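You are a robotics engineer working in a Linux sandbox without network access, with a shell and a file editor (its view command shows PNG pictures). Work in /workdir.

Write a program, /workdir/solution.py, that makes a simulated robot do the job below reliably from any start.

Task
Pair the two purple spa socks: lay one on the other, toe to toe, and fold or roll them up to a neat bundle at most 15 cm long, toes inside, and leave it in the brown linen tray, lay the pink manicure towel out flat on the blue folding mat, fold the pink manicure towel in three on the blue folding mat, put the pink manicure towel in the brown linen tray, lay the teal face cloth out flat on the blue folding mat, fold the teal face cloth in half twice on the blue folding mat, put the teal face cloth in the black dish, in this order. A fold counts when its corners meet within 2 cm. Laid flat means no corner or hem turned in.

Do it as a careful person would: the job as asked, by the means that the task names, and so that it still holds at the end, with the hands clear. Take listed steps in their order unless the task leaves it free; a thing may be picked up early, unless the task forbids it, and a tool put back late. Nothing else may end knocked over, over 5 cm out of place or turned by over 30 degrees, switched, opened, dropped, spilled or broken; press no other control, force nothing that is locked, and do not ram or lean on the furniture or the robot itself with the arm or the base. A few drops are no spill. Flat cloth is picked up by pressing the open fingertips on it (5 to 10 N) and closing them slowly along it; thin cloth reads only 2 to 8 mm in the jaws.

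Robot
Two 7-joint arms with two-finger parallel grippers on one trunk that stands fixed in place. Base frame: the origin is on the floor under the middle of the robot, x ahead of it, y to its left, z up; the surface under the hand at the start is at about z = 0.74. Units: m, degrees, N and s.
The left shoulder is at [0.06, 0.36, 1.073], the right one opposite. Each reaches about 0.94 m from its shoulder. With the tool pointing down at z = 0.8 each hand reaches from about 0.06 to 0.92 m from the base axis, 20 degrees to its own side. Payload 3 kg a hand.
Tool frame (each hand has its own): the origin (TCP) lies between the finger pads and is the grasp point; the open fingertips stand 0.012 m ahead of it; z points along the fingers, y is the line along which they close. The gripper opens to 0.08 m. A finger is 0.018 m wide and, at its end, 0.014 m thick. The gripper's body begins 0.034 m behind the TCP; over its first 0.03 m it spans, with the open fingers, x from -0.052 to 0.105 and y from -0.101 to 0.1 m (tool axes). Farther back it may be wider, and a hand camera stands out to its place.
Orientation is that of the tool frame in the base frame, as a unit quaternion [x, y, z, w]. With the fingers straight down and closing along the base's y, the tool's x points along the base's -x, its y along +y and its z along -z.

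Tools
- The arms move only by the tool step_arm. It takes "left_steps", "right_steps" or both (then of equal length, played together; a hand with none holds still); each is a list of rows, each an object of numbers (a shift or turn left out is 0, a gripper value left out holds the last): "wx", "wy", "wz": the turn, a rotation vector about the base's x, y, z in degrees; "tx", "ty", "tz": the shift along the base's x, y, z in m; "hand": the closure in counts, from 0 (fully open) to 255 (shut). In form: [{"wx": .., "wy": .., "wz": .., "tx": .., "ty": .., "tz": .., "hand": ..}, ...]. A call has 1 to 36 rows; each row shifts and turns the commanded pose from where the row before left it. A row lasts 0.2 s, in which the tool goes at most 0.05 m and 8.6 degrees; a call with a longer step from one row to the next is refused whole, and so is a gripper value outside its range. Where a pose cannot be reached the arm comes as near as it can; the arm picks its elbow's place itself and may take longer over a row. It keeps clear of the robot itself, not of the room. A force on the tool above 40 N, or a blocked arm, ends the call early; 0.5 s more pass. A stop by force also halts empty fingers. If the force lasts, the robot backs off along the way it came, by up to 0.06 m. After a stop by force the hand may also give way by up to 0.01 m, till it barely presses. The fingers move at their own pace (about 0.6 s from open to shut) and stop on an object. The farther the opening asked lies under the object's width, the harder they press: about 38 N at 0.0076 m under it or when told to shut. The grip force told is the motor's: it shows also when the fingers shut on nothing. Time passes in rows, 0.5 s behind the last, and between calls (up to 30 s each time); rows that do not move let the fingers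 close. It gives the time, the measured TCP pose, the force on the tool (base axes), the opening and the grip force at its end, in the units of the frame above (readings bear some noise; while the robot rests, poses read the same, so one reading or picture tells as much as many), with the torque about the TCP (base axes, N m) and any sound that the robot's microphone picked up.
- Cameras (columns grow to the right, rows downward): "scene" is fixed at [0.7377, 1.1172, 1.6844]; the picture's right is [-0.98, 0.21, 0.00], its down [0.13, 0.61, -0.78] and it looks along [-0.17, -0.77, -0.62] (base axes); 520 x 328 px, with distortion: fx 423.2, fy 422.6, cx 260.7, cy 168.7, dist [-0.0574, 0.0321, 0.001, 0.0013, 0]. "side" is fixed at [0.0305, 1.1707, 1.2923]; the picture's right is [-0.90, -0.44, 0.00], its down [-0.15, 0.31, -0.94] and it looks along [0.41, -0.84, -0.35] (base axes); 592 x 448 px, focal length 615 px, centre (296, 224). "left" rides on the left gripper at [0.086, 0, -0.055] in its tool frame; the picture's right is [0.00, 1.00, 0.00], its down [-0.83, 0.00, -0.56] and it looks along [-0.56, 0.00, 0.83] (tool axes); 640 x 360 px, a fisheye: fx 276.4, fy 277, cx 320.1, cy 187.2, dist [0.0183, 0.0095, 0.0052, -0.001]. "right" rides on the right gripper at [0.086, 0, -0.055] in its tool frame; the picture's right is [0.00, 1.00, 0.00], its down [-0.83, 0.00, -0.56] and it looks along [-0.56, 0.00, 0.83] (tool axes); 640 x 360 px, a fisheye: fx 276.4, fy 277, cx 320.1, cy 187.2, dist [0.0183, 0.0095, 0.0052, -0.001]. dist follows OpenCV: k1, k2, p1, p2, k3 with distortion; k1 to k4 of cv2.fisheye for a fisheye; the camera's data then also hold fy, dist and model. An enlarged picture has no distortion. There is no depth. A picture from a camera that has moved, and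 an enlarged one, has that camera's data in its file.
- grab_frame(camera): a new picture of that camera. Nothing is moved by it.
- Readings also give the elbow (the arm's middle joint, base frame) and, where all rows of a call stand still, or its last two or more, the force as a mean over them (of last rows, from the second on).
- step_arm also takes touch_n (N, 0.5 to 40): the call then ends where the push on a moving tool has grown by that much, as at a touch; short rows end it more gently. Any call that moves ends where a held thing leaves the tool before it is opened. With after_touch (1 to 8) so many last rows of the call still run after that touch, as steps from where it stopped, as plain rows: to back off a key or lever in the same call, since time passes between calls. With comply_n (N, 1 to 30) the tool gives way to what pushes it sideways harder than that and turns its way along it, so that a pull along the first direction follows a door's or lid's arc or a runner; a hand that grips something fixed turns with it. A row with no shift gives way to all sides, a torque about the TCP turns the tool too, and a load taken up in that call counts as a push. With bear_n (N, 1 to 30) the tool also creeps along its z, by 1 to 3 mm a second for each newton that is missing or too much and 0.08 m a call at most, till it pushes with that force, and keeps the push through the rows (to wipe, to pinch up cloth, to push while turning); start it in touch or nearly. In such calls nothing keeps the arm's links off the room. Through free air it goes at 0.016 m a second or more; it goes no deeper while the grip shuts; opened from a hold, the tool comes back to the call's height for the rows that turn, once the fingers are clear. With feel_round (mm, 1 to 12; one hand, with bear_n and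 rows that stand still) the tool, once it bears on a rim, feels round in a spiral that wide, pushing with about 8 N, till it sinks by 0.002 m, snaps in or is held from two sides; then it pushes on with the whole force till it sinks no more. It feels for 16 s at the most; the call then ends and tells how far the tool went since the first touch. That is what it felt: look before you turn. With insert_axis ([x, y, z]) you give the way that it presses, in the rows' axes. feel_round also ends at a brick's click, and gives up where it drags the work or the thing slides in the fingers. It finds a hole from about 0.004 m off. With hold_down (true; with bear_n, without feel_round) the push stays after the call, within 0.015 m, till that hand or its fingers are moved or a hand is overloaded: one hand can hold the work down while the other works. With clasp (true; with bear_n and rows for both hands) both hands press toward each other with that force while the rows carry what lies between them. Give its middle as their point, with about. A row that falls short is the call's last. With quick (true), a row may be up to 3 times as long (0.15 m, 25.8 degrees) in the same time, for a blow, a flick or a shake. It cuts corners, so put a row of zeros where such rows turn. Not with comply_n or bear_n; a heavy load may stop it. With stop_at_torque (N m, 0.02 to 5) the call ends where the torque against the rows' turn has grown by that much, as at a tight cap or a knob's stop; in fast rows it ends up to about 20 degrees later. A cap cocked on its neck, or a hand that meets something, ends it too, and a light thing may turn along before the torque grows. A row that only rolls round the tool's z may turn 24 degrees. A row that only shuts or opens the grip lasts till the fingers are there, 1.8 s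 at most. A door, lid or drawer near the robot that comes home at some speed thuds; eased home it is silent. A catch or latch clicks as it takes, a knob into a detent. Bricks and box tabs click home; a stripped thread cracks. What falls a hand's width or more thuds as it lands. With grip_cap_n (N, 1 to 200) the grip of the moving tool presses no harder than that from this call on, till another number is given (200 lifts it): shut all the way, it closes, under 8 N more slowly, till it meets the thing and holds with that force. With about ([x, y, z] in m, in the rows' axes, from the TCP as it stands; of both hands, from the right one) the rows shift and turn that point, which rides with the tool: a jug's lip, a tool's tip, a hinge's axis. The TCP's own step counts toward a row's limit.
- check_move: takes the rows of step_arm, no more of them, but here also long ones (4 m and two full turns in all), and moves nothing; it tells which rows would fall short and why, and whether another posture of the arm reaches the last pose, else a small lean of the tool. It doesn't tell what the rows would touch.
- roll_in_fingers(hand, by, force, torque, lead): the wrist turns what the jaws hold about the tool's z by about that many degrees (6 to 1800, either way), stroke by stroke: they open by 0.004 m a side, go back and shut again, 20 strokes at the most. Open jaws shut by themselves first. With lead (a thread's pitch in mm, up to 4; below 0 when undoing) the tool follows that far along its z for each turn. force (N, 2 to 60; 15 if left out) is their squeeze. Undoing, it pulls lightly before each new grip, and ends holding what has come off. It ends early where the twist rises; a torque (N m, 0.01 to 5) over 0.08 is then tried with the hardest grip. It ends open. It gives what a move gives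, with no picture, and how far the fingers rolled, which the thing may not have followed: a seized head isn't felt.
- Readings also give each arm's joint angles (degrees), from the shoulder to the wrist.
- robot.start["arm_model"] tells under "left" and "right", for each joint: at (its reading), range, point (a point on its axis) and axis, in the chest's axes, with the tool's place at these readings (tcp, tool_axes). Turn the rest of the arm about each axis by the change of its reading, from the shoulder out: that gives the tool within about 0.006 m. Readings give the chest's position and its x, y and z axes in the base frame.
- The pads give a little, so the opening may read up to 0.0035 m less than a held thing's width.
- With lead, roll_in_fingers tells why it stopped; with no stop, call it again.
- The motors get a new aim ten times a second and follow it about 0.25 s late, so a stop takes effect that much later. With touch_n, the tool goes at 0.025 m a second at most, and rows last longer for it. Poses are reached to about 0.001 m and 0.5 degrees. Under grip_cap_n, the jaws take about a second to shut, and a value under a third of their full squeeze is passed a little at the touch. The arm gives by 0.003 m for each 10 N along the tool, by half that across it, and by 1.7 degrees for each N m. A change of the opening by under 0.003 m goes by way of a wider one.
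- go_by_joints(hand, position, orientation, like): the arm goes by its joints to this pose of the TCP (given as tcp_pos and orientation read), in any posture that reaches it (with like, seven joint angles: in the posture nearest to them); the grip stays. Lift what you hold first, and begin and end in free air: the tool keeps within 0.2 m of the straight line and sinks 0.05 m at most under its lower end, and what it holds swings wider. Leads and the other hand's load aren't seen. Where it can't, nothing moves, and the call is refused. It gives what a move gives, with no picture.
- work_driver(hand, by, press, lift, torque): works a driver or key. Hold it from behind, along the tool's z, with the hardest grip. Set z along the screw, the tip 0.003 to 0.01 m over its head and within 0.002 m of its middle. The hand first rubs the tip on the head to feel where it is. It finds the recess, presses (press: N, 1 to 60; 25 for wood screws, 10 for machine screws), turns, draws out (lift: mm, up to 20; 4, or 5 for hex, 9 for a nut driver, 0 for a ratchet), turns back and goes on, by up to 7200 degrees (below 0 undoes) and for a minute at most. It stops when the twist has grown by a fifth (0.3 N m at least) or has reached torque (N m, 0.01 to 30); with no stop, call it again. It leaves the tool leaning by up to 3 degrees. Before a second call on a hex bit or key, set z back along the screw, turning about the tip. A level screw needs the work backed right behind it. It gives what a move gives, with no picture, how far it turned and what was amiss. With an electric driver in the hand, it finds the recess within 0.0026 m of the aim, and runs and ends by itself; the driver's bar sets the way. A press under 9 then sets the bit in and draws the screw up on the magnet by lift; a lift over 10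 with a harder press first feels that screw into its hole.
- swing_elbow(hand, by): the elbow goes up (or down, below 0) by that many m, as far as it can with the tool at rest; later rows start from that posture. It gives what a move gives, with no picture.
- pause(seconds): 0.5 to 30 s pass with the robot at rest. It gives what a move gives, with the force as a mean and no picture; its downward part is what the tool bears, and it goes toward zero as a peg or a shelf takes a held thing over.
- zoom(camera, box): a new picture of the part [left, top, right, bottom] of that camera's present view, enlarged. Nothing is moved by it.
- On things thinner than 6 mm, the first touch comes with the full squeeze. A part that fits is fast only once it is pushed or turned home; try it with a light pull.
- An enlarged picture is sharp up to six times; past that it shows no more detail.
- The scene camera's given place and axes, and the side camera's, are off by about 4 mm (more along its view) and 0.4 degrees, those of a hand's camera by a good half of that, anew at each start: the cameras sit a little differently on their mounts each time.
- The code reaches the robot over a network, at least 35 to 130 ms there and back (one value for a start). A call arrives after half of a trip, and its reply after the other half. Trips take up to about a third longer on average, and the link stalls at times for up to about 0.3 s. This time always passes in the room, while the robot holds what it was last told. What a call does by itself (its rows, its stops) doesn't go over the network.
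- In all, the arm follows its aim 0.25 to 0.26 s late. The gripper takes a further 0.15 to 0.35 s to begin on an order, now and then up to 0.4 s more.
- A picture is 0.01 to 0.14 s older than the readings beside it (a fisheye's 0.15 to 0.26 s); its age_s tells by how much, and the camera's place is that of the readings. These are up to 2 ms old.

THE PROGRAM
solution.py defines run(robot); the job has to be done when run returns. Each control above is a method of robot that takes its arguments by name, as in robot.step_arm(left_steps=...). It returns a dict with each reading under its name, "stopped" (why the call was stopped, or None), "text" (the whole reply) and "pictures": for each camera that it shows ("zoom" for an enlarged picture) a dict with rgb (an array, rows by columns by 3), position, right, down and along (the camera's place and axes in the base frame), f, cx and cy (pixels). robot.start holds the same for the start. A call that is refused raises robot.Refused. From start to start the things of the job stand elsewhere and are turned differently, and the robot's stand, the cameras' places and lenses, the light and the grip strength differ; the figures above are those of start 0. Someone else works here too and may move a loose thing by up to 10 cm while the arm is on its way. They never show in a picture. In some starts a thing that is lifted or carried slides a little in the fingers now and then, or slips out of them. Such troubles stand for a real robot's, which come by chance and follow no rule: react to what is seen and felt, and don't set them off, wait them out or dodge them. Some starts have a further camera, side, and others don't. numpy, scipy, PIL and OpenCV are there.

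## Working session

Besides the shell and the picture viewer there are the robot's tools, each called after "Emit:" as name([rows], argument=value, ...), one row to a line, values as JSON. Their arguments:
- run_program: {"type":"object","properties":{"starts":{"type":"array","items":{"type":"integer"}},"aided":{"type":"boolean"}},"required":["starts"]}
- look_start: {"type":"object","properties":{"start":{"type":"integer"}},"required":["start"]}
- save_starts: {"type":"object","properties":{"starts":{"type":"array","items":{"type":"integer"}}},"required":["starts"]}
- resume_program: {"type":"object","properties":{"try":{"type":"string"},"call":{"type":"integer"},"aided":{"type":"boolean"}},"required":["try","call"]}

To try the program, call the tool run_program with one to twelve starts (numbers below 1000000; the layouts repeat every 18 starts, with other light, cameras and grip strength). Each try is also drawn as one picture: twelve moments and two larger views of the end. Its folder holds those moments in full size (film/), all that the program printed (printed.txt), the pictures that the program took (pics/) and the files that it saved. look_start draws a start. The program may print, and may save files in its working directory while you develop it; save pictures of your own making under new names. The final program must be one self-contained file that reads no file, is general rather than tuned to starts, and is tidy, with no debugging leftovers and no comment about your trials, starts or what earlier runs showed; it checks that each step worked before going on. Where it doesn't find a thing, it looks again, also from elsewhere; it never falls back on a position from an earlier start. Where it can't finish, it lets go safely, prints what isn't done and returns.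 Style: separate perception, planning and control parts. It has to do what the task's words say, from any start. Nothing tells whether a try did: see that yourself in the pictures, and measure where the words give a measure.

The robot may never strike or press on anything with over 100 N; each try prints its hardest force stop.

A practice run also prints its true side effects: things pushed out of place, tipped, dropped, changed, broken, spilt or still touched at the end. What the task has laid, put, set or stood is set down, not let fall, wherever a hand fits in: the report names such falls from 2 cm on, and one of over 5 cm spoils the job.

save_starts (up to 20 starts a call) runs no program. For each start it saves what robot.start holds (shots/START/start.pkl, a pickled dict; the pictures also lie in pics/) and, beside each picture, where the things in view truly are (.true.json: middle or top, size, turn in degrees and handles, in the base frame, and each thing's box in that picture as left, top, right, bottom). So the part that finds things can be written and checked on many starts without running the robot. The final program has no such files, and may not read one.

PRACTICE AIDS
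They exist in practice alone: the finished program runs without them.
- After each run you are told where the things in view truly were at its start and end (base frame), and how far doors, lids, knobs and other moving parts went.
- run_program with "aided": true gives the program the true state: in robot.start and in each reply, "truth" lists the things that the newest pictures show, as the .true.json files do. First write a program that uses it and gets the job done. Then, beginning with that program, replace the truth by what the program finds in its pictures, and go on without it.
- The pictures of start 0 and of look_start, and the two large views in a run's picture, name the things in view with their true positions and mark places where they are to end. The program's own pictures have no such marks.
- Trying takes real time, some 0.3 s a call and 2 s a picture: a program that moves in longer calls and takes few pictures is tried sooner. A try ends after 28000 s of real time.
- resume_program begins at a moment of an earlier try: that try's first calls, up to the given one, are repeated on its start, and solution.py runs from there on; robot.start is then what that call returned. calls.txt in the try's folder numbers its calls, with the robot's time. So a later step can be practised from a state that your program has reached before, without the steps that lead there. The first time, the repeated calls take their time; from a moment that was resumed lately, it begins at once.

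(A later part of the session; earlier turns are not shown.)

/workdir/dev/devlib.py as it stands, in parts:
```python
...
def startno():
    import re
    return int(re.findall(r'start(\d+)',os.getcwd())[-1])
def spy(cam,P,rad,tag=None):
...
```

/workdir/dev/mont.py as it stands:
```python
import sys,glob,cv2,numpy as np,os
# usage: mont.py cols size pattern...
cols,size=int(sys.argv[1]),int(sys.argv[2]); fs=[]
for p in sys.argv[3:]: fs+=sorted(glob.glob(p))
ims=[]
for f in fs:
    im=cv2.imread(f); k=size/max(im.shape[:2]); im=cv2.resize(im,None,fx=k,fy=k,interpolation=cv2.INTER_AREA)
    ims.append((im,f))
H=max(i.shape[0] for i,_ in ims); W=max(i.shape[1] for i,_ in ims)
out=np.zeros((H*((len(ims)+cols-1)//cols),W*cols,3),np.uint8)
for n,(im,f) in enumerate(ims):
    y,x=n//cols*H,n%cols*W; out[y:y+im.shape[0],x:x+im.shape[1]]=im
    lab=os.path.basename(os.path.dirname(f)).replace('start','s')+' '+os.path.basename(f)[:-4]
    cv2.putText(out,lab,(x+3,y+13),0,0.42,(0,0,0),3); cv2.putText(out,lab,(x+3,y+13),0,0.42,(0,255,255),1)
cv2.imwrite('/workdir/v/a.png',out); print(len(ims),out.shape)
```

Emit:
run_program(starts=[0,1,2,3,5,6,7,9,10,12,16,17], aided=true)

```text
start 0: the program ran to its end; ended at 77 s after 44 calls; force stops 1, the hardest at 40 N; side effects: none; picture: runs/005_start0/film.png
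truly, at the start (base frame, m): brown linen tray top [0.469, -0.494, 0.744], turned 6.0 degrees; purple spa sock middle [0.521, 0.444, 0.743]; purple spa sock middle [0.52, 0.319, 0.743]; pink manicure towel middle [0.761, 0.143, 0.763]; blue folding mat top [0.48, -0.03, 0.743], turned -90.0 degrees; teal face cloth middle [0.805, -0.108, 0.759]; black dish top [0.798, -0.37, 0.744], turned 60.0 degrees; brown linen tray middle [0.469, -0.494, 0.755], turned 6.0 degrees; black dish middle [0.798, -0.37, 0.752], turned 60.0 degrees
truly, at the end (base frame, m): brown linen tray top [0.469, -0.494, 0.744], turned 6.0 degrees; purple spa sock middle [0.521, 0.444, 0.743]; purple spa sock middle [0.52, 0.319, 0.743]; pink manicure towel middle [0.519, 0.004, 0.752]; blue folding mat top [0.48, -0.03, 0.743], turned -90.0 degrees; teal face cloth middle [0.805, -0.108, 0.759]; black dish top [0.798, -0.37, 0.744], turned 60.0 degrees; brown linen tray middle [0.469, -0.494, 0.755], turned 6.0 degrees

start 1: the program ran to its end; ended at 111 s after 48 calls; force stops 1, the hardest at 61 N; side effects: none; picture: runs/005_start1/film.png
truly, at the start (base frame, m): brown linen tray top [0.425, -0.445, 0.744], turned -90.0 degrees; purple spa sock middle [0.471, 0.444, 0.743]; purple spa sock middle [0.469, 0.319, 0.743]; pink manicure towel middle [0.711, 0.144, 0.763]; blue folding mat top [0.43, -0.03, 0.743], turned -90.0 degrees; teal face cloth middle [0.704, -0.082, 0.758]; black dish top [0.79, -0.332, 0.744], turned 136.0 degrees; black dish middle [0.79, -0.332, 0.752], turned 136.0 degrees; brown linen tray middle [0.425, -0.445, 0.755], turned -90.0 degrees
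truly, at the end (base frame, m): brown linen tray top [0.425, -0.445, 0.744], turned -90.0 degrees; purple spa sock middle [0.471, 0.444, 0.743]; purple spa sock middle [0.471, 0.317, 0.743]; pink manicure towel middle [0.711, 0.144, 0.763]; blue folding mat top [0.43, -0.03, 0.743], turned -90.0 degrees; teal face cloth middle [0.479, -0.008, 0.752]; black dish top [0.79, -0.332, 0.744], turned 136.0 degrees

start 2: the program ran to its end; ended at 113 s after 53 calls; force stops 0; side effects: none; picture: runs/005_start2/film.png
truly, at the start (base frame, m): brown linen tray top [0.457, -0.391, 0.744], turned -179.0 degrees; purple spa sock middle [0.521, 0.494, 0.743]; purple spa sock middle [0.519, 0.369, 0.743]; pink manicure towel middle [0.818, 0.236, 0.762]; blue folding mat top [0.48, 0.02, 0.743], turned -90.0 degrees; teal face cloth middle [0.793, -0.073, 0.757]; black dish top [0.815, -0.354, 0.744], turned -90.0 degrees; brown linen tray middle [0.457, -0.391, 0.755], turned -179.0 degrees
truly, at the end (base frame, m): brown linen tray top [0.457, -0.391, 0.744], turned -179.0 degrees; purple spa sock middle [0.521, 0.494, 0.743]; purple spa sock middle [0.519, 0.369, 0.743]; pink manicure towel middle [0.49, 0.069, 0.755]; blue folding mat top [0.48, 0.02, 0.743], turned -90.0 degrees; teal face cloth middle [0.793, -0.073, 0.757]; black dish top [0.815, -0.354, 0.744], turned -90.0 degrees; brown linen tray middle [0.457, -0.391, 0.755], turned -179.0 degrees

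start 3: the program ran to its end; ended at 116 s after 46 calls; force stops 1, the hardest at 40 N; side effects: none; picture: runs/005_start3/film.png
truly, at the start (base frame, m): brown linen tray top [0.425, -0.545, 0.744], turned -90.0 degrees; purple spa sock middle [0.471, 0.344, 0.743]; purple spa sock middle [0.469, 0.219, 0.743]; pink manicure towel middle [0.711, 0.044, 0.763]; blue folding mat top [0.43, -0.13, 0.743], turned -90.0 degrees; teal face cloth middle [0.718, -0.185, 0.757]; black dish top [0.782, -0.42, 0.744], turned 93.0 degrees; brown linen tray middle [0.425, -0.545, 0.755], turned -90.0 degrees; black dish middle [0.782, -0.42, 0.752], turned 93.0 degrees
truly, at the end (base frame, m): brown linen tray top [0.425, -0.545, 0.744], turned -90.0 degrees; purple spa sock middle [0.471, 0.344, 0.743]; purple spa sock middle [0.469, 0.219, 0.743]; pink manicure towel middle [0.711, 0.044, 0.763]; blue folding mat top [0.43, -0.13, 0.743], turned -90.0 degrees; teal face cloth middle [0.432, -0.14, 0.748]; black dish top [0.782, -0.42, 0.744], turned 93.0 degrees

start 5: the program ran to its end; ended at 108 s after 62 calls; force stops 2, the hardest at 85 N; side effects: none; picture: runs/005_start5/film.png
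truly, at the start (base frame, m): brown linen tray top [0.425, -0.445, 0.744], turned -90.0 degrees; purple spa sock middle [0.471, 0.444, 0.743]; purple spa sock middle [0.469, 0.319, 0.743]; pink manicure towel middle [0.711, 0.144, 0.763]; blue folding mat top [0.43, -0.03, 0.743], turned -90.0 degrees; teal face cloth middle [0.73, -0.114, 0.758]; black dish top [0.754, -0.412, 0.744], turned -109.0 degrees; brown linen tray middle [0.425, -0.445, 0.755], turned -90.0 degrees
truly, at the end (base frame, m): brown linen tray top [0.425, -0.445, 0.744], turned -90.0 degrees; purple spa sock middle [0.471, 0.444, 0.743]; purple spa sock middle [0.469, 0.319, 0.743]; pink manicure towel middle [0.711, 0.144, 0.763]; blue folding mat top [0.43, -0.03, 0.743], turned -90.0 degrees; teal face cloth middle [0.44, -0.025, 0.753]; black dish top [0.754, -0.412, 0.744], turned -109.0 degrees

start 6: the program ran to its end; ended at 126 s after 66 calls; force stops 1, the hardest at 73 N; side effects: none; picture: runs/005_start6/film.png
truly, at the start (base frame, m): brown linen tray top [0.425, -0.445, 0.744], turned -90.0 degrees; purple spa sock middle [0.471, 0.444, 0.743]; purple spa sock middle [0.47, 0.319, 0.743]; pink manicure towel middle [0.766, 0.172, 0.763]; blue folding mat top [0.43, -0.03, 0.743], turned -90.0 degrees; teal face cloth middle [0.714, -0.106, 0.758]; black dish top [0.792, -0.381, 0.744], turned -144.0 degrees; brown linen tray middle [0.425, -0.445, 0.755], turned -90.0 degrees; black dish middle [0.792, -0.381, 0.752], turned -144.0 degrees
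truly, at the end (base frame, m): brown linen tray top [0.425, -0.445, 0.744], turned -90.0 degrees; purple spa sock middle [0.471, 0.444, 0.743]; purple spa sock middle [0.47, 0.319, 0.743]; pink manicure towel middle [0.434, -0.172, 0.753]; blue folding mat top [0.43, -0.03, 0.743], turned -90.0 degrees; teal face cloth middle [0.714, -0.106, 0.758]; black dish top [0.792, -0.381, 0.744], turned -144.0 degrees; brown linen tray middle [0.425, -0.445, 0.755], turned -90.0 degrees

start 7: the program ran to its end; ended at 136 s after 67 calls; force stops 1, the hardest at 51 N; side effects: none; picture: runs/005_start7/film.png
truly, at the start (base frame, m): brown linen tray top [0.432, -0.414, 0.744], turned -180.0 degrees; purple spa sock middle [0.521, 0.494, 0.743]; purple spa sock middle [0.519, 0.369, 0.743]; pink manicure towel middle [0.761, 0.194, 0.763]; blue folding mat top [0.48, 0.02, 0.743], turned -90.0 degrees; teal face cloth middle [0.754, -0.056, 0.757]; black dish top [0.804, -0.343, 0.744], turned 165.0 degrees; black dish middle [0.804, -0.343, 0.752], turned 165.0 degrees; brown linen tray middle [0.432, -0.414, 0.755], turned -180.0 degrees
truly, at the end (base frame, m): brown linen tray top [0.432, -0.414, 0.744], turned -180.0 degrees; purple spa sock middle [0.521, 0.494, 0.743]; purple spa sock middle [0.519, 0.369, 0.743]; pink manicure towel middle [0.761, 0.194, 0.763]; blue folding mat top [0.48, 0.02, 0.743], turned -90.0 degrees; teal face cloth middle [0.462, -0.028, 0.752]; black dish top [0.804, -0.343, 0.744], turned 165.0 degrees

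start 9: the program ran to its end; ended at 124 s after 62 calls; force stops 1, the hardest at 42 N; side effects: none; picture: runs/005_start9/film.png
truly, at the start (base frame, m): brown linen tray top [0.425, -0.445, 0.744], turned -90.0 degrees; purple spa sock middle [0.471, 0.444, 0.743]; purple spa sock middle [0.47, 0.319, 0.743]; pink manicure towel middle [0.773, 0.175, 0.762]; blue folding mat top [0.43, -0.03, 0.743], turned -90.0 degrees; teal face cloth middle [0.775, -0.064, 0.757]; black dish top [0.725, -0.402, 0.744], turned 14.0 degrees; brown linen tray middle [0.425, -0.445, 0.755], turned -90.0 degrees
truly, at the end (base frame, m): brown linen tray top [0.425, -0.445, 0.744], turned -90.0 degrees; purple spa sock middle [0.471, 0.444, 0.743]; purple spa sock middle [0.47, 0.319, 0.743]; pink manicure towel middle [0.773, 0.175, 0.762]; blue folding mat top [0.43, -0.03, 0.743], turned -90.0 degrees; teal face cloth middle [0.424, 0.008, 0.749]; black dish top [0.725, -0.402, 0.744], turned 14.0 degrees

start 10: the program ran to its end; ended at 99 s after 44 calls; force stops 0; side effects: none; picture: runs/005_start10/film.png
truly, at the start (base frame, m): brown linen tray top [0.397, -0.439, 0.744], turned 4.0 degrees; purple spa sock middle [0.471, 0.494, 0.743]; purple spa sock middle [0.47, 0.369, 0.743]; pink manicure towel middle [0.764, 0.185, 0.762]; blue folding mat top [0.43, 0.02, 0.743], turned -90.0 degrees; teal face cloth middle [0.718, -0.036, 0.757]; black dish top [0.719, -0.265, 0.744], turned 98.0 degrees; black dish middle [0.719, -0.265, 0.752], turned 98.0 degrees; brown linen tray middle [0.397, -0.439, 0.755], turned 4.0 degrees
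truly, at the end (base frame, m): brown linen tray top [0.397, -0.439, 0.744], turned 4.0 degrees; purple spa sock middle [0.471, 0.494, 0.743]; purple spa sock middle [0.47, 0.369, 0.743]; pink manicure towel middle [0.472, 0.137, 0.756]; blue folding mat top [0.43, 0.02, 0.743], turned -90.0 degrees; teal face cloth middle [0.717, -0.036, 0.756]; black dish top [0.719, -0.265, 0.744], turned 98.0 degrees; brown linen tray middle [0.397, -0.439, 0.755], turned 4.0 degrees

start 12: the program ran to its end; ended at 127 s after 66 calls; force stops 2, the hardest at 62 N; side effects: none; picture: runs/005_start12/film.png
truly, at the start (base frame, m): brown linen tray top [0.425, -0.495, 0.744], turned -90.0 degrees; purple spa sock middle [0.471, 0.394, 0.743]; purple spa sock middle [0.469, 0.269, 0.743]; pink manicure towel middle [0.77, 0.108, 0.763]; blue folding mat top [0.43, -0.08, 0.743], turned -90.0 degrees; teal face cloth middle [0.763, -0.182, 0.757]; black dish top [0.756, -0.463, 0.744], turned -158.0 degrees; brown linen tray middle [0.425, -0.495, 0.755], turned -90.0 degrees; black dish middle [0.756, -0.463, 0.752], turned -158.0 degrees
truly, at the end (base frame, m): brown linen tray top [0.425, -0.495, 0.744], turned -90.0 degrees; purple spa sock middle [0.471, 0.394, 0.743]; purple spa sock middle [0.469, 0.269, 0.743]; pink manicure towel middle [0.508, -0.011, 0.753]; blue folding mat top [0.43, -0.08, 0.743], turned -90.0 degrees; teal face cloth middle [0.763, -0.182, 0.757]; black dish top [0.756, -0.463, 0.744], turned -158.0 degrees; brown linen tray middle [0.425, -0.495, 0.755], turned -90.0 degrees

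start 16: the program ran to its end; ended at 101 s after 51 calls; force stops 1, the hardest at 44 N; side effects: none; picture: runs/005_start16/film.png
truly, at the start (base frame, m): brown linen tray top [0.475, -0.495, 0.744], turned -90.0 degrees; purple spa sock middle [0.521, 0.394, 0.743]; purple spa sock middle [0.52, 0.269, 0.743]; pink manicure towel middle [0.761, 0.093, 0.763]; blue folding mat top [0.48, -0.08, 0.743], turned -90.0 degrees; teal face cloth middle [0.768, -0.136, 0.757]; black dish top [0.778, -0.363, 0.744], turned 98.0 degrees; brown linen tray middle [0.475, -0.495, 0.755], turned -90.0 degrees; black dish middle [0.778, -0.363, 0.752], turned 98.0 degrees
truly, at the end (base frame, m): brown linen tray top [0.475, -0.495, 0.744], turned -90.0 degrees; purple spa sock middle [0.521, 0.394, 0.743]; purple spa sock middle [0.52, 0.271, 0.743]; pink manicure towel middle [0.549, -0.013, 0.753]; blue folding mat top [0.48, -0.08, 0.743], turned -90.0 degrees; teal face cloth middle [0.768, -0.136, 0.756]; black dish top [0.778, -0.363, 0.744], turned 98.0 degrees; brown linen tray middle [0.475, -0.495, 0.755], turned -90.0 degrees

start 17: the program ran to its end; ended at 93 s after 45 calls; force stops 1, the hardest at 53 N; side effects: none; picture: runs/005_start17/film.png
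truly, at the start (base frame, m): brown linen tray top [0.425, -0.495, 0.744], turned -90.0 degrees; purple spa sock middle [0.471, 0.394, 0.743]; purple spa sock middle [0.47, 0.269, 0.743]; pink manicure towel middle [0.758, 0.119, 0.761]; blue folding mat top [0.43, -0.08, 0.743], turned -90.0 degrees; teal face cloth middle [0.72, -0.129, 0.756]; black dish top [0.739, -0.41, 0.744], turned -70.0 degrees; brown linen tray middle [0.425, -0.495, 0.755], turned -90.0 degrees; black dish middle [0.739, -0.41, 0.752], turned -70.0 degrees
truly, at the end (base frame, m): brown linen tray top [0.425, -0.495, 0.744], turned -90.0 degrees; purple spa sock middle [0.471, 0.394, 0.743]; purple spa sock middle [0.47, 0.268, 0.743]; pink manicure towel middle [0.758, 0.119, 0.761]; blue folding mat top [0.43, -0.08, 0.743], turned -90.0 degrees; teal face cloth middle [0.422, 0.114, 0.751]; black dish top [0.739, -0.41, 0.744], turned -70.0 degrees
```

```bash
cd /workdir; cat runs/005_start0/log.txt | cut -c1-200; tail -qn1 runs/005*/log.txt | tr '\n' ' '; grep -h -E "lag|stopped" runs/005*/log.txt | cut -c1-220 | head -30; python3 dev/mont.py 8 245 'runs/005*/m*_two.png' 'runs/005*/m*_one.png' 'runs/005*/m*_end.png' >/dev/null
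cat > dev/rows.py <<'EOF'
import sys,glob,cv2,numpy as np,os,re
# usage: rows.py size runglob tagregex [maxcols]
size=int(sys.argv[1]); rows=[]; mc=int(sys.argv[4]) if len(sys.argv)>4 else 1900//size
for d in sorted(sum((glob.glob('/workdir/runs/'+g) for g in sys.argv[2].split(',')),[]),key=lambda d:(d.split('_')[0],int(re.findall(r'start(\d+)',d)[0]))):
    ims=[]
    for f in sorted(glob.glob(d+'/m*.png')):
        if not re.search(sys.argv[3],os.path.basename(f)): continue
        im=cv2.imread(f); k=min(size/im.shape[1],size*0.76/im.shape[0]); im=cv2.resize(im,None,fx=k,fy=k,interpolation=cv2.INTER_AREA)
        o=np.zeros((int(size*0.76)+1,size,3),np.uint8); o[:im.shape[0],:im.shape[1]]=im
        lab=re.findall(r'start(\d+)',d)[0]+' '+os.path.basename(f)[1:-4].lstrip('0')
        cv2.putText(o,lab,(3,o.shape[0]-5),0,0.42,(0,0,0),3); cv2.putText(o,lab,(3,o.shape[0]-5),0,0.42,(0,255,255),1); ims.append(o)
    if ims: rows.append(ims)
out=[]; cur=[]
for ims in rows:
    if cur and len(cur)+len(ims)>mc: out.append(cur); cur=[]
    cur+=ims
    while len(cur)>mc: out.append(cur[:mc]); cur=cur[mc:]
out.append(cur); n=max(map(len,out))
a=np.vstack([np.hstack(r+[r[0]*0]*(n-len(r))) for r in out]); cv2.imwrite('/workdir/v/a.png',a); print(a.shape)
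EOF
python3 dev/rows.py 240 '005*' 'two|one|end' 8
```

```text
[0|0s] {'w': 0.04, 'mid': 0.016, 'f': 7, 'rows': 3}
[4|14s] pic 1 heap
[13|43s] pinch {'left': (array([0.6998, 0.1837, 0.7626]), 0.0025, 6.0)}
[17|63s] lag {'left': array([ 0.028,  0.058, -0.027])} []
[18|67s] lag {'left': array([ 0.029,  0.059, -0.027])} []
[19|70s] lag {'left': array([ 0.029,  0.059, -0.027])} []
[25|122s] stopped: stopped in row 17 (left hand): the force on the tool passed its limit at 40 N (the readings are from after the stop); the commanded pose is now the measured one
[32|159s] shape 0.434 0.171 area 0.0550 hem 0.36 0.10513783237264455
[32|159s] pic 2 two
[39|177s] pinch {'left': (array([0.4758, 0.2017, 0.7778]), 0.0, 1.1), 'right': (array([ 0.4663, -0.1363,  0.7763]), 0.0001, -0.5)}
[39|181s] pic 3 miss
[47|211s] shape 0.434 0.171 area 0.0551 hem 0.36 0.09672789526596459
[47|211s] pic 4 two
[54|227s] pinch {'left': (array([0.4766, 0.204 , 0.7786]), 0.0002, 0.1), 'right': (array([ 0.4639, -0.1387,  0.7791]), 0.0, 0.0)}
[54|233s] pic 5 miss
[62|259s] shape 0.434 0.171 area 0.0551 hem 0.36 0.07688714017419515
[62|259s] pic 6 two
[69|277s] pinch {'left': (array([0.4789, 0.2003, 0.7759]), 0.0, -0.7), 'right': (array([ 0.4625, -0.1381,  0.7776]), 0.0, -0.2)}
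[69|281s] pic 7 miss
[77|319s] shape 0.434 0.172 area 0.0551 hem 0.36 0.09731692734458114
[77|319s] pic 8 end
[77|319s] pic 8 end [111|472s] pic 7 end [99|441s] pic 8 end [127|463s] pic 8 end [101|469s] pic 8 end [93|390s] pic 7 end [113|470s] pic 8 end [116|442s] pic 8 end [108|381s] pic 6 end [126|482s] pic 7 end [136|417s] pic 9 end [124|418s] pic 8 end [17|63s] lag {'left': array([ 0.028,  0.058, -0.027])} []
[18|67s] lag {'left': array([ 0.029,  0.059, -0.027])} []
[19|70s] lag {'left': array([ 0.029,  0.059, -0.027])} []
[25|122s] stopped: stopped in row 17 (left hand): the force on the tool passed its limit at 40 N (the readings are from after the stop); the commanded pose is now the measured one
[45|174s] lag {'left': array([-0.032,  0.26 , -0.122])} []
[46|178s] lag {'left': array([-0.032,  0.26 , -0.122])} []
[47|182s] lag {'left': array([-0.032,  0.26 , -0.122])} []
[51|208s] stopped: stopped in row 11 (left hand): the force on the tool passed its limit at 61 N (the readings are from after the stop); the commanded pose is now the measured one
[18|59s] lag {'left': array([ 0.064,  0.085, -0.05 ])} []
[19|63s] lag {'left': array([ 0.065,  0.085, -0.05 ])} []
[20|66s] lag {'left': array([ 0.065,  0.085, -0.05 ])} []
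[26|111s] stopped: stopped in row 17 (left hand): the force on the tool passed its limit at 47 N (the readings are from after the stop); the commanded pose is now the measured one
[44|176s] lag {'left': array([-0.002,  0.001,  0.002]), 'right': array([ 0.004,  0.005, -0.001])} ['stops so far: 1, the hardest at 47 N']
[45|181s] lag {'left': array([-0.002,  0.001,  0.002]), 'right': array([ 0.004,  0.005, -0.001])} ['stops so far: 1, the hardest at 47 N']
[46|186s] lag {'left': array([-0.002,  0.001,  0.002]), 'right': array([ 0.004,  0.005, -0.001])} ['stops so far: 1, the hardest at 47 N']
[93|394s] stopped: stopped in row 6 (left hand): the held thing left the tool; the commanded pose is now the measured one
[97|408s] lag {'left': array([-0.006,  0.064, -0.027]), 'right': array([ 0.01 ,  0.025, -0.017])} ['stops so far: 1, the hardest at 47 N']
[99|411s] lag {'left': array([-0.007,  0.064, -0.028]), 'right': array([ 0.01 ,  0.024, -0.017])} ['stops so far: 1, the hardest at 47 N']
[100|413s] lag {'left': array([-0.007,  0.064, -0.028]), 'right': array([ 0.01 ,  0.024, -0.017])} ['stops so far: 1, the hardest at 47 N']
[106|427s] stopped: stopped in row 18 (left hand): the force on the tool passed its limit at 62 N (the readings are from after the stop); the commanded pose is now the measured one
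[110|438s] lag {'left': array([-0.001, -0.009,  0.004]), 'right': array([-0.002,  0.003,  0.001])} ['stops so far: 2, the hardest at 62 N']
[111|439s] lag {'left': array([-0.001, -0.009,  0.004]), 'right': array([-0.001,  0.003,  0.001])} ['stops so far: 2, the hardest at 62 N']
[112|440s] lag {'left': array([-0.001, -0.009,  0.004]), 'right': array([-0.001,  0.003,  0.001])} ['stops so far: 2, the hardest at 62 N']
[118|448s] lag {'left': array([ 0.   , -0.008,  0.003]), 'right': array([-0.001,  0.001,  0.   ])} ['stops so far: 2, the hardest at 62 N']
[119|450s] lag {'left': array([ 0.   , -0.008,  0.003]), 'right': array([-0.001,  0.001,  0.   ])} ['stops so far: 2, the hardest at 62 N']
[120|451s] lag {'left': array([ 0.   , -0.008,  0.003]), 'right': array([-0.001,  0.001,  0.   ])} ['stops so far: 2, the hardest at 62 N']
[124|456s] lag {'left': array([-0.   , -0.008,  0.004]), 'right': array([-0.001,  0.001,  0.   ])} ['stops so far: 2, the hardest at 62 N']
[124|458s] lag {'left': array([-0.   , -0.008,  0.004]), 'right': array([-0.001,  0.001,  0.   ])} ['stops so far: 2, the hardest at 62 N']
[126|459s] lag {'left': array([-0.   , -0.008,  0.004]), 'right': array([-0.001,  0.001,  0.   ])} ['stops so far: 2, the hardest at 62 N']
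[17|62s] lag {'left': array([ 0.053,  0.115, -0.051])} []
(1098, 1920, 3)
```

View /workdir/v/a.png

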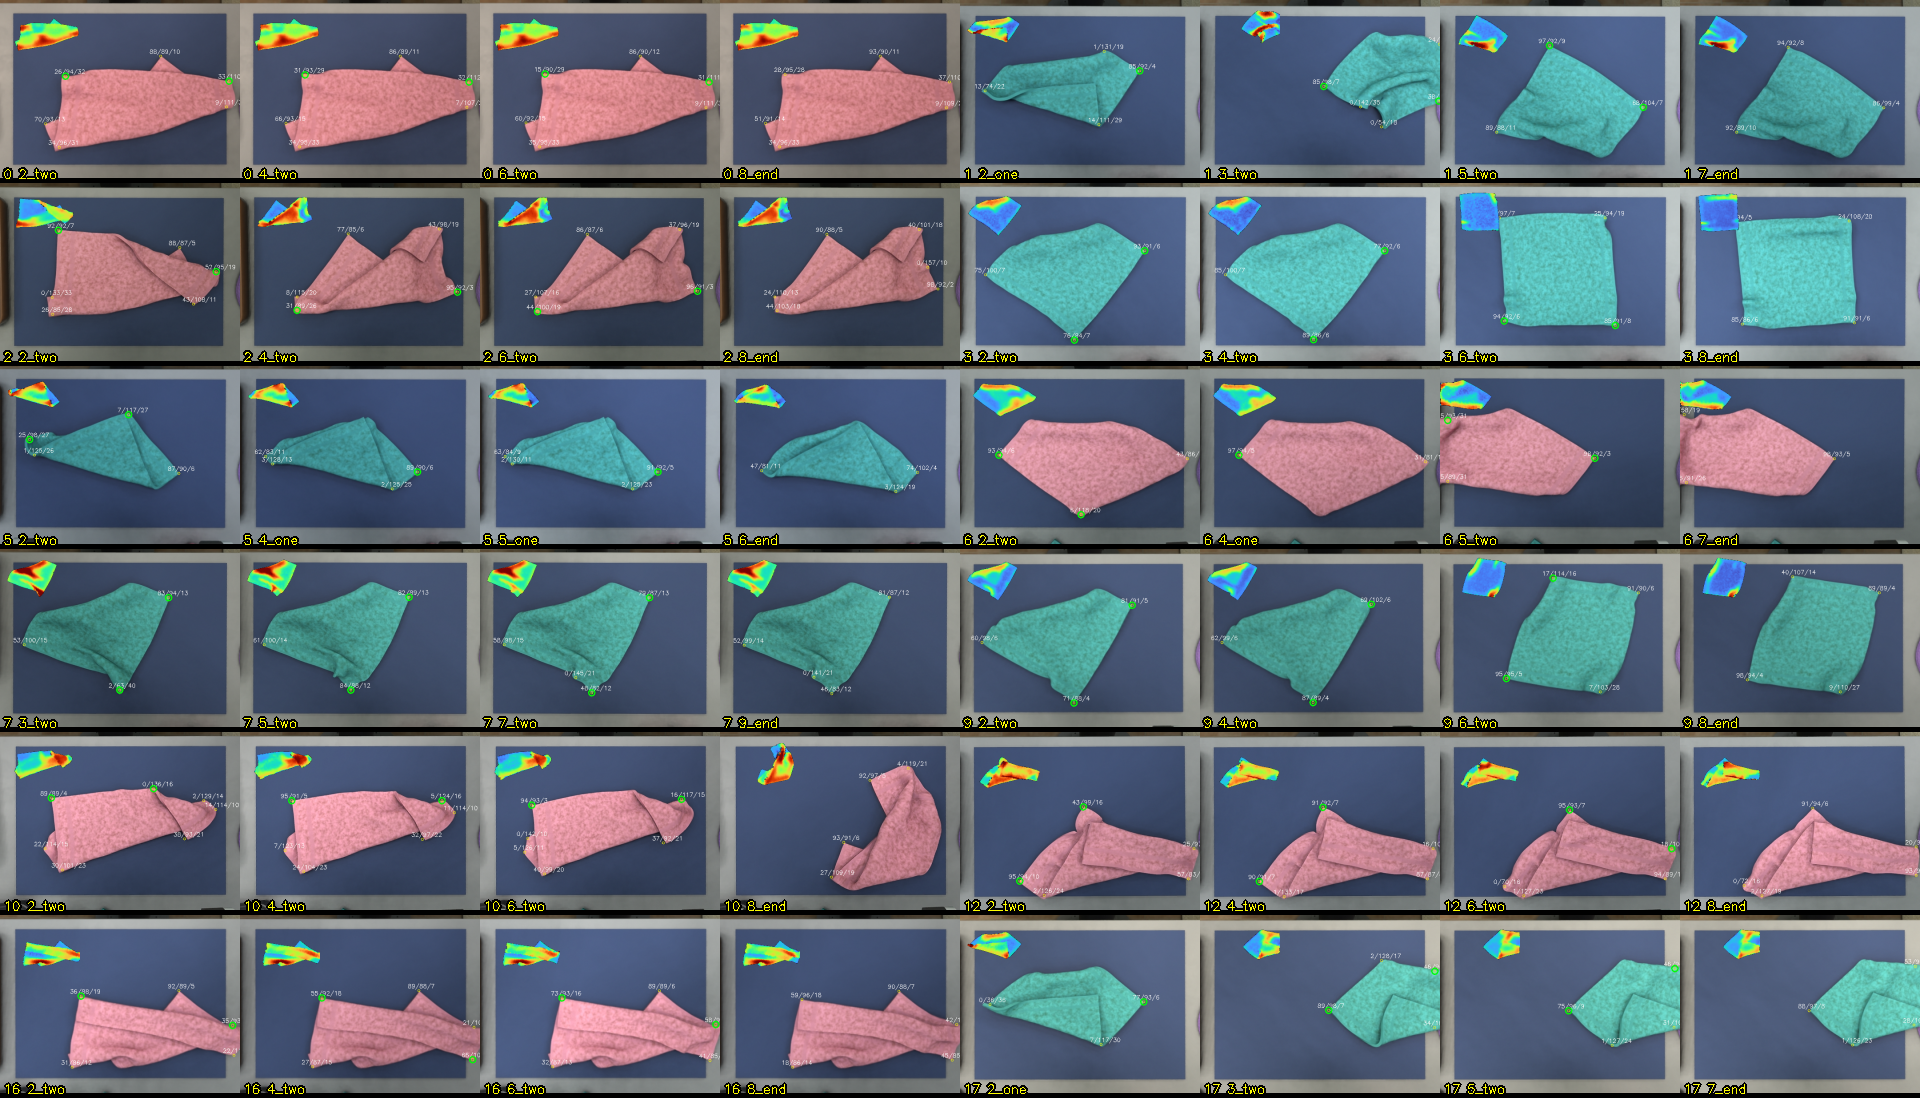

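```bash
cd /workdir; for s in 3 9 10 2; do echo == $s; grep -v -E "pic|lag" runs/005_start$s/log.txt | sed 's/array//g; s/np.float64//g' | cut -c1-170; done
```

```text
== 3
[0|0s] {'w': 0.03, 'mid': 0.011, 'f': 7, 'rows': 3}
[17|84s] pinch {'right': (([ 0.6506, -0.1617,  0.7557]), 0.0082, 6.0)}
[31|151s] shape 0.264 0.257 area 0.0518 hem 0.26 0.7691122448606572
[44|198s] pinch {'left': (([ 0.39  , -0.0037,  0.7643]), 0.0033, 6.4), 'right': (([ 0.5617, -0.1432,  0.759 ]), 0.0, 7.4)}
[55|238s] shape 0.262 0.258 area 0.0520 hem 0.26 0.7369319664498689
[69|284s] pinch {'left': (([ 0.387 , -0.0024,  0.7588]), 0.0074, 7.3), 'right': (([ 0.5624, -0.1443,  0.7589]), 0.005, 7.6)}
[77|323s] laid [(0.0024, [-1.0, -0.5, 3.3]), (0.0046, [-2.0, 1.5, 4.4])] -90 [ 1.    -0.003]
[87|360s] shape 0.262 0.257 area 0.0621 hem 0.26 0.6997316609264056
[100|390s] pinch {'left': (([ 0.5389, -0.0194,  0.7587]), 0.0032, 6.4), 'right': (([ 0.5333, -0.2384,  0.759 ]), 0.0041, 5.8)}
[107|422s] stopped: stopped in row 14 (left hand): the force on the tool passed its limit at 40 N (the readings are from after the stop); the commanded pose is now the me
[107|422s] laid [(0.0031, [-1.3, -1.1, 4.1]), (0.0041, [-0.8, 0.4, -0.2])] -90 [ 0.9999 -0.017 ]
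[116|442s] shape 0.261 0.247 area 0.0615 hem 0.26 0.7499801213989298
== 9
[0|0s] {'w': 0.03, 'mid': 0.011, 'f': 7, 'rows': 3}
[16|43s] pinch {'right': (([ 0.7165, -0.0371,  0.7553]), 0.0088, 8.0)}
[33|101s] shape 0.256 0.253 area 0.0457 hem 0.26 0.6323301028230154
[46|144s] pinch {'left': (([0.3666, 0.0736, 0.76  ]), 0.0059, 6.9), 'right': (([ 0.5525, -0.043 ,  0.759 ]), 0.0, 7.1)}
[56|196s] shape 0.257 0.253 area 0.0459 hem 0.26 0.5914912450122068
[69|243s] pinch {'left': (([0.3635, 0.07  , 0.7589]), 0.0051, 7.1), 'right': (([ 0.5585, -0.0451,  0.76  ]), 0.0033, 7.3)}
[77|287s] stopped: stopped in row 12 (left hand): the force on the tool passed its limit at 42 N (the readings are from after the stop); the commanded pose is now the mea
[77|287s] laid [(0.0046, [-0.7, -1.5, 3.7]), (0.0031, [-0.3, -2.7, 7.0])] 0 [-0.0065  1.    ]
[97|339s] shape 0.261 0.255 area 0.0565 hem 0.26 0.2903708882753072
[113|385s] pinch {'left': (([ 0.3144, -0.0416,  0.7614]), 0.0033, 6.9), 'right': (([ 0.5044, -0.1475,  0.7583]), 0.0, 6.6)}
[124|418s] shape 0.258 0.256 area 0.0566 hem 0.26 0.4894241779256301
== 10
[0|0s] {'w': 0.03, 'mid': 0.028, 'f': 7, 'rows': 3}
[13|79s] pinch {'left': (([0.7099, 0.2296, 0.767 ]), 0.0026, 5.8)}
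[30|178s] shape 0.398 0.167 area 0.0436 hem 0.24 0.26128238426683065
[42|226s] pinch {'left': (([0.3766, 0.0871, 0.7605]), 0.0002, 7.5), 'right': (([ 0.4051, -0.1117,  0.7589]), 0.0, 8.2)}
[52|272s] shape 0.394 0.165 area 0.0430 hem 0.36 0.210863008558075
[60|304s] pinch {'left': (([0.4077, 0.1977, 0.764 ]), 0.0035, 7.7), 'right': (([ 0.4088, -0.1153,  0.759 ]), 0.0, 7.3)}
[70|352s] shape 0.392 0.160 area 0.0431 hem 0.36 0.2615495780942548
[83|390s] pinch {'left': (([0.4012, 0.1961, 0.7633]), 0.0032, 7.8), 'right': (([ 0.4187, -0.1153,  0.7591]), 0.0015, 6.4)}
[89|417s] laid [(0.0027, [8.1, 0.8, 13.0]), (0.0003, [-0.6, 0.7, -0.1])] -90 [-0.9999  0.0152]
[99|441s] shape 0.309 0.200 area 0.0388 hem 0.24 0.08593725551925374
== 2
[0|0s] {'w': 0.03, 'mid': 0.011, 'f': 7, 'rows': 3}
[17|91s] pinch {'left': (([0.7658, 0.277 , 0.7688]), 0.007, 7.0)}
[36|201s] shape 0.389 0.194 area 0.0510 hem 0.36 0.3842023608899477
[51|263s] pinch {'left': (([0.4871, 0.2174, 0.7641]), 0.0083, 6.7), 'right': (([ 0.3946, -0.1037,  0.7586]), 0.0014, 6.7)}
[52|272s] stopped: stopped in row 3 (right hand): the held thing left the tool; the commanded pose is now the measured one
[59|315s] laid [(0.0059, [10.5, 1.7, 17.2]), (0.0008, [-0.6, -0.4, -0.8])] -90 [-0.9999 -0.0108]
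[72|359s] shape 0.371 0.173 area 0.0436 hem 0.36 0.2632092978977151
[84|391s] pinch {'left': (([0.5237, 0.2233, 0.7588]), 0.0001, 4.7), 'right': (([ 0.5622, -0.1049,  0.7649]), 0.0039, 6.6)}
[92|417s] shape 0.368 0.170 area 0.0441 hem 0.36 0.35567788528087974
[104|447s] pinch {'left': (([0.5224, 0.2201, 0.7588]), 0.0, 6.8), 'right': (([ 0.5591, -0.1058,  0.761 ]), 0.0085, 5.6)}
[113|470s] shape 0.369 0.169 area 0.0440 hem 0.36 0.2840117943654323
```

```bash
cd /workdir; grep -E "lag" runs/005_start3/log.txt runs/005_start9/log.txt | sed 's/array//g' | cut -c1-170 | head; python3 dev/mont.py 5 380 runs/005_start3/m003* runs/005_start3/m005* runs/005_start3/m006* runs/005_start3/m007* runs/005_start3/m008*  runs/005_start10/m003* runs/005_start2/m00[357]* runs/005_start9/m005*
```

```text
runs/005_start9/log.txt:[26|83s] lag {'right': ([-0.006, -0.001, -0.001])} []
runs/005_start9/log.txt:[27|84s] lag {'right': ([-0.006, -0.001, -0.001])} []
runs/005_start9/log.txt:[28|85s] lag {'right': ([-0.006, -0.001, -0.001])} []
runs/005_start9/log.txt:[72|254s] lag {'left': ([ 0.024,  0.138, -0.068]), 'right': ([ 0.008,  0.073, -0.063])} []
runs/005_start9/log.txt:[72|259s] lag {'left': ([ 0.024,  0.138, -0.068]), 'right': ([ 0.008,  0.072, -0.063])} []
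runs/005_start9/log.txt:[73|263s] lag {'left': ([ 0.024,  0.138, -0.068]), 'right': ([ 0.008,  0.072, -0.063])} []
runs/005_start9/log.txt:[82|304s] lag {'left': ([ 0.001, -0.001,  0.   ]), 'right': ([-0.   , -0.01 , -0.002])} ['stops so far: 1, the hardest at 42 N']
runs/005_start9/log.txt:[82|306s] lag {'left': ([ 0.001, -0.001,  0.   ]), 'right': ([-0.   , -0.01 , -0.002])} ['stops so far: 1, the hardest at 42 N']
runs/005_start9/log.txt:[83|307s] lag {'left': ([ 0.001, -0.001,  0.   ]), 'right': ([-0.   , -0.01 , -0.002])} ['stops so far: 1, the hardest at 42 N']
runs/005_start9/log.txt:[90|316s] lag {'right': ([-0.002, -0.012,  0.001]), 'left': ([-0.001,  0.001, -0.002])} ['stops so far: 1, the hardest at 42 N']
10 (760, 1900, 3)
```

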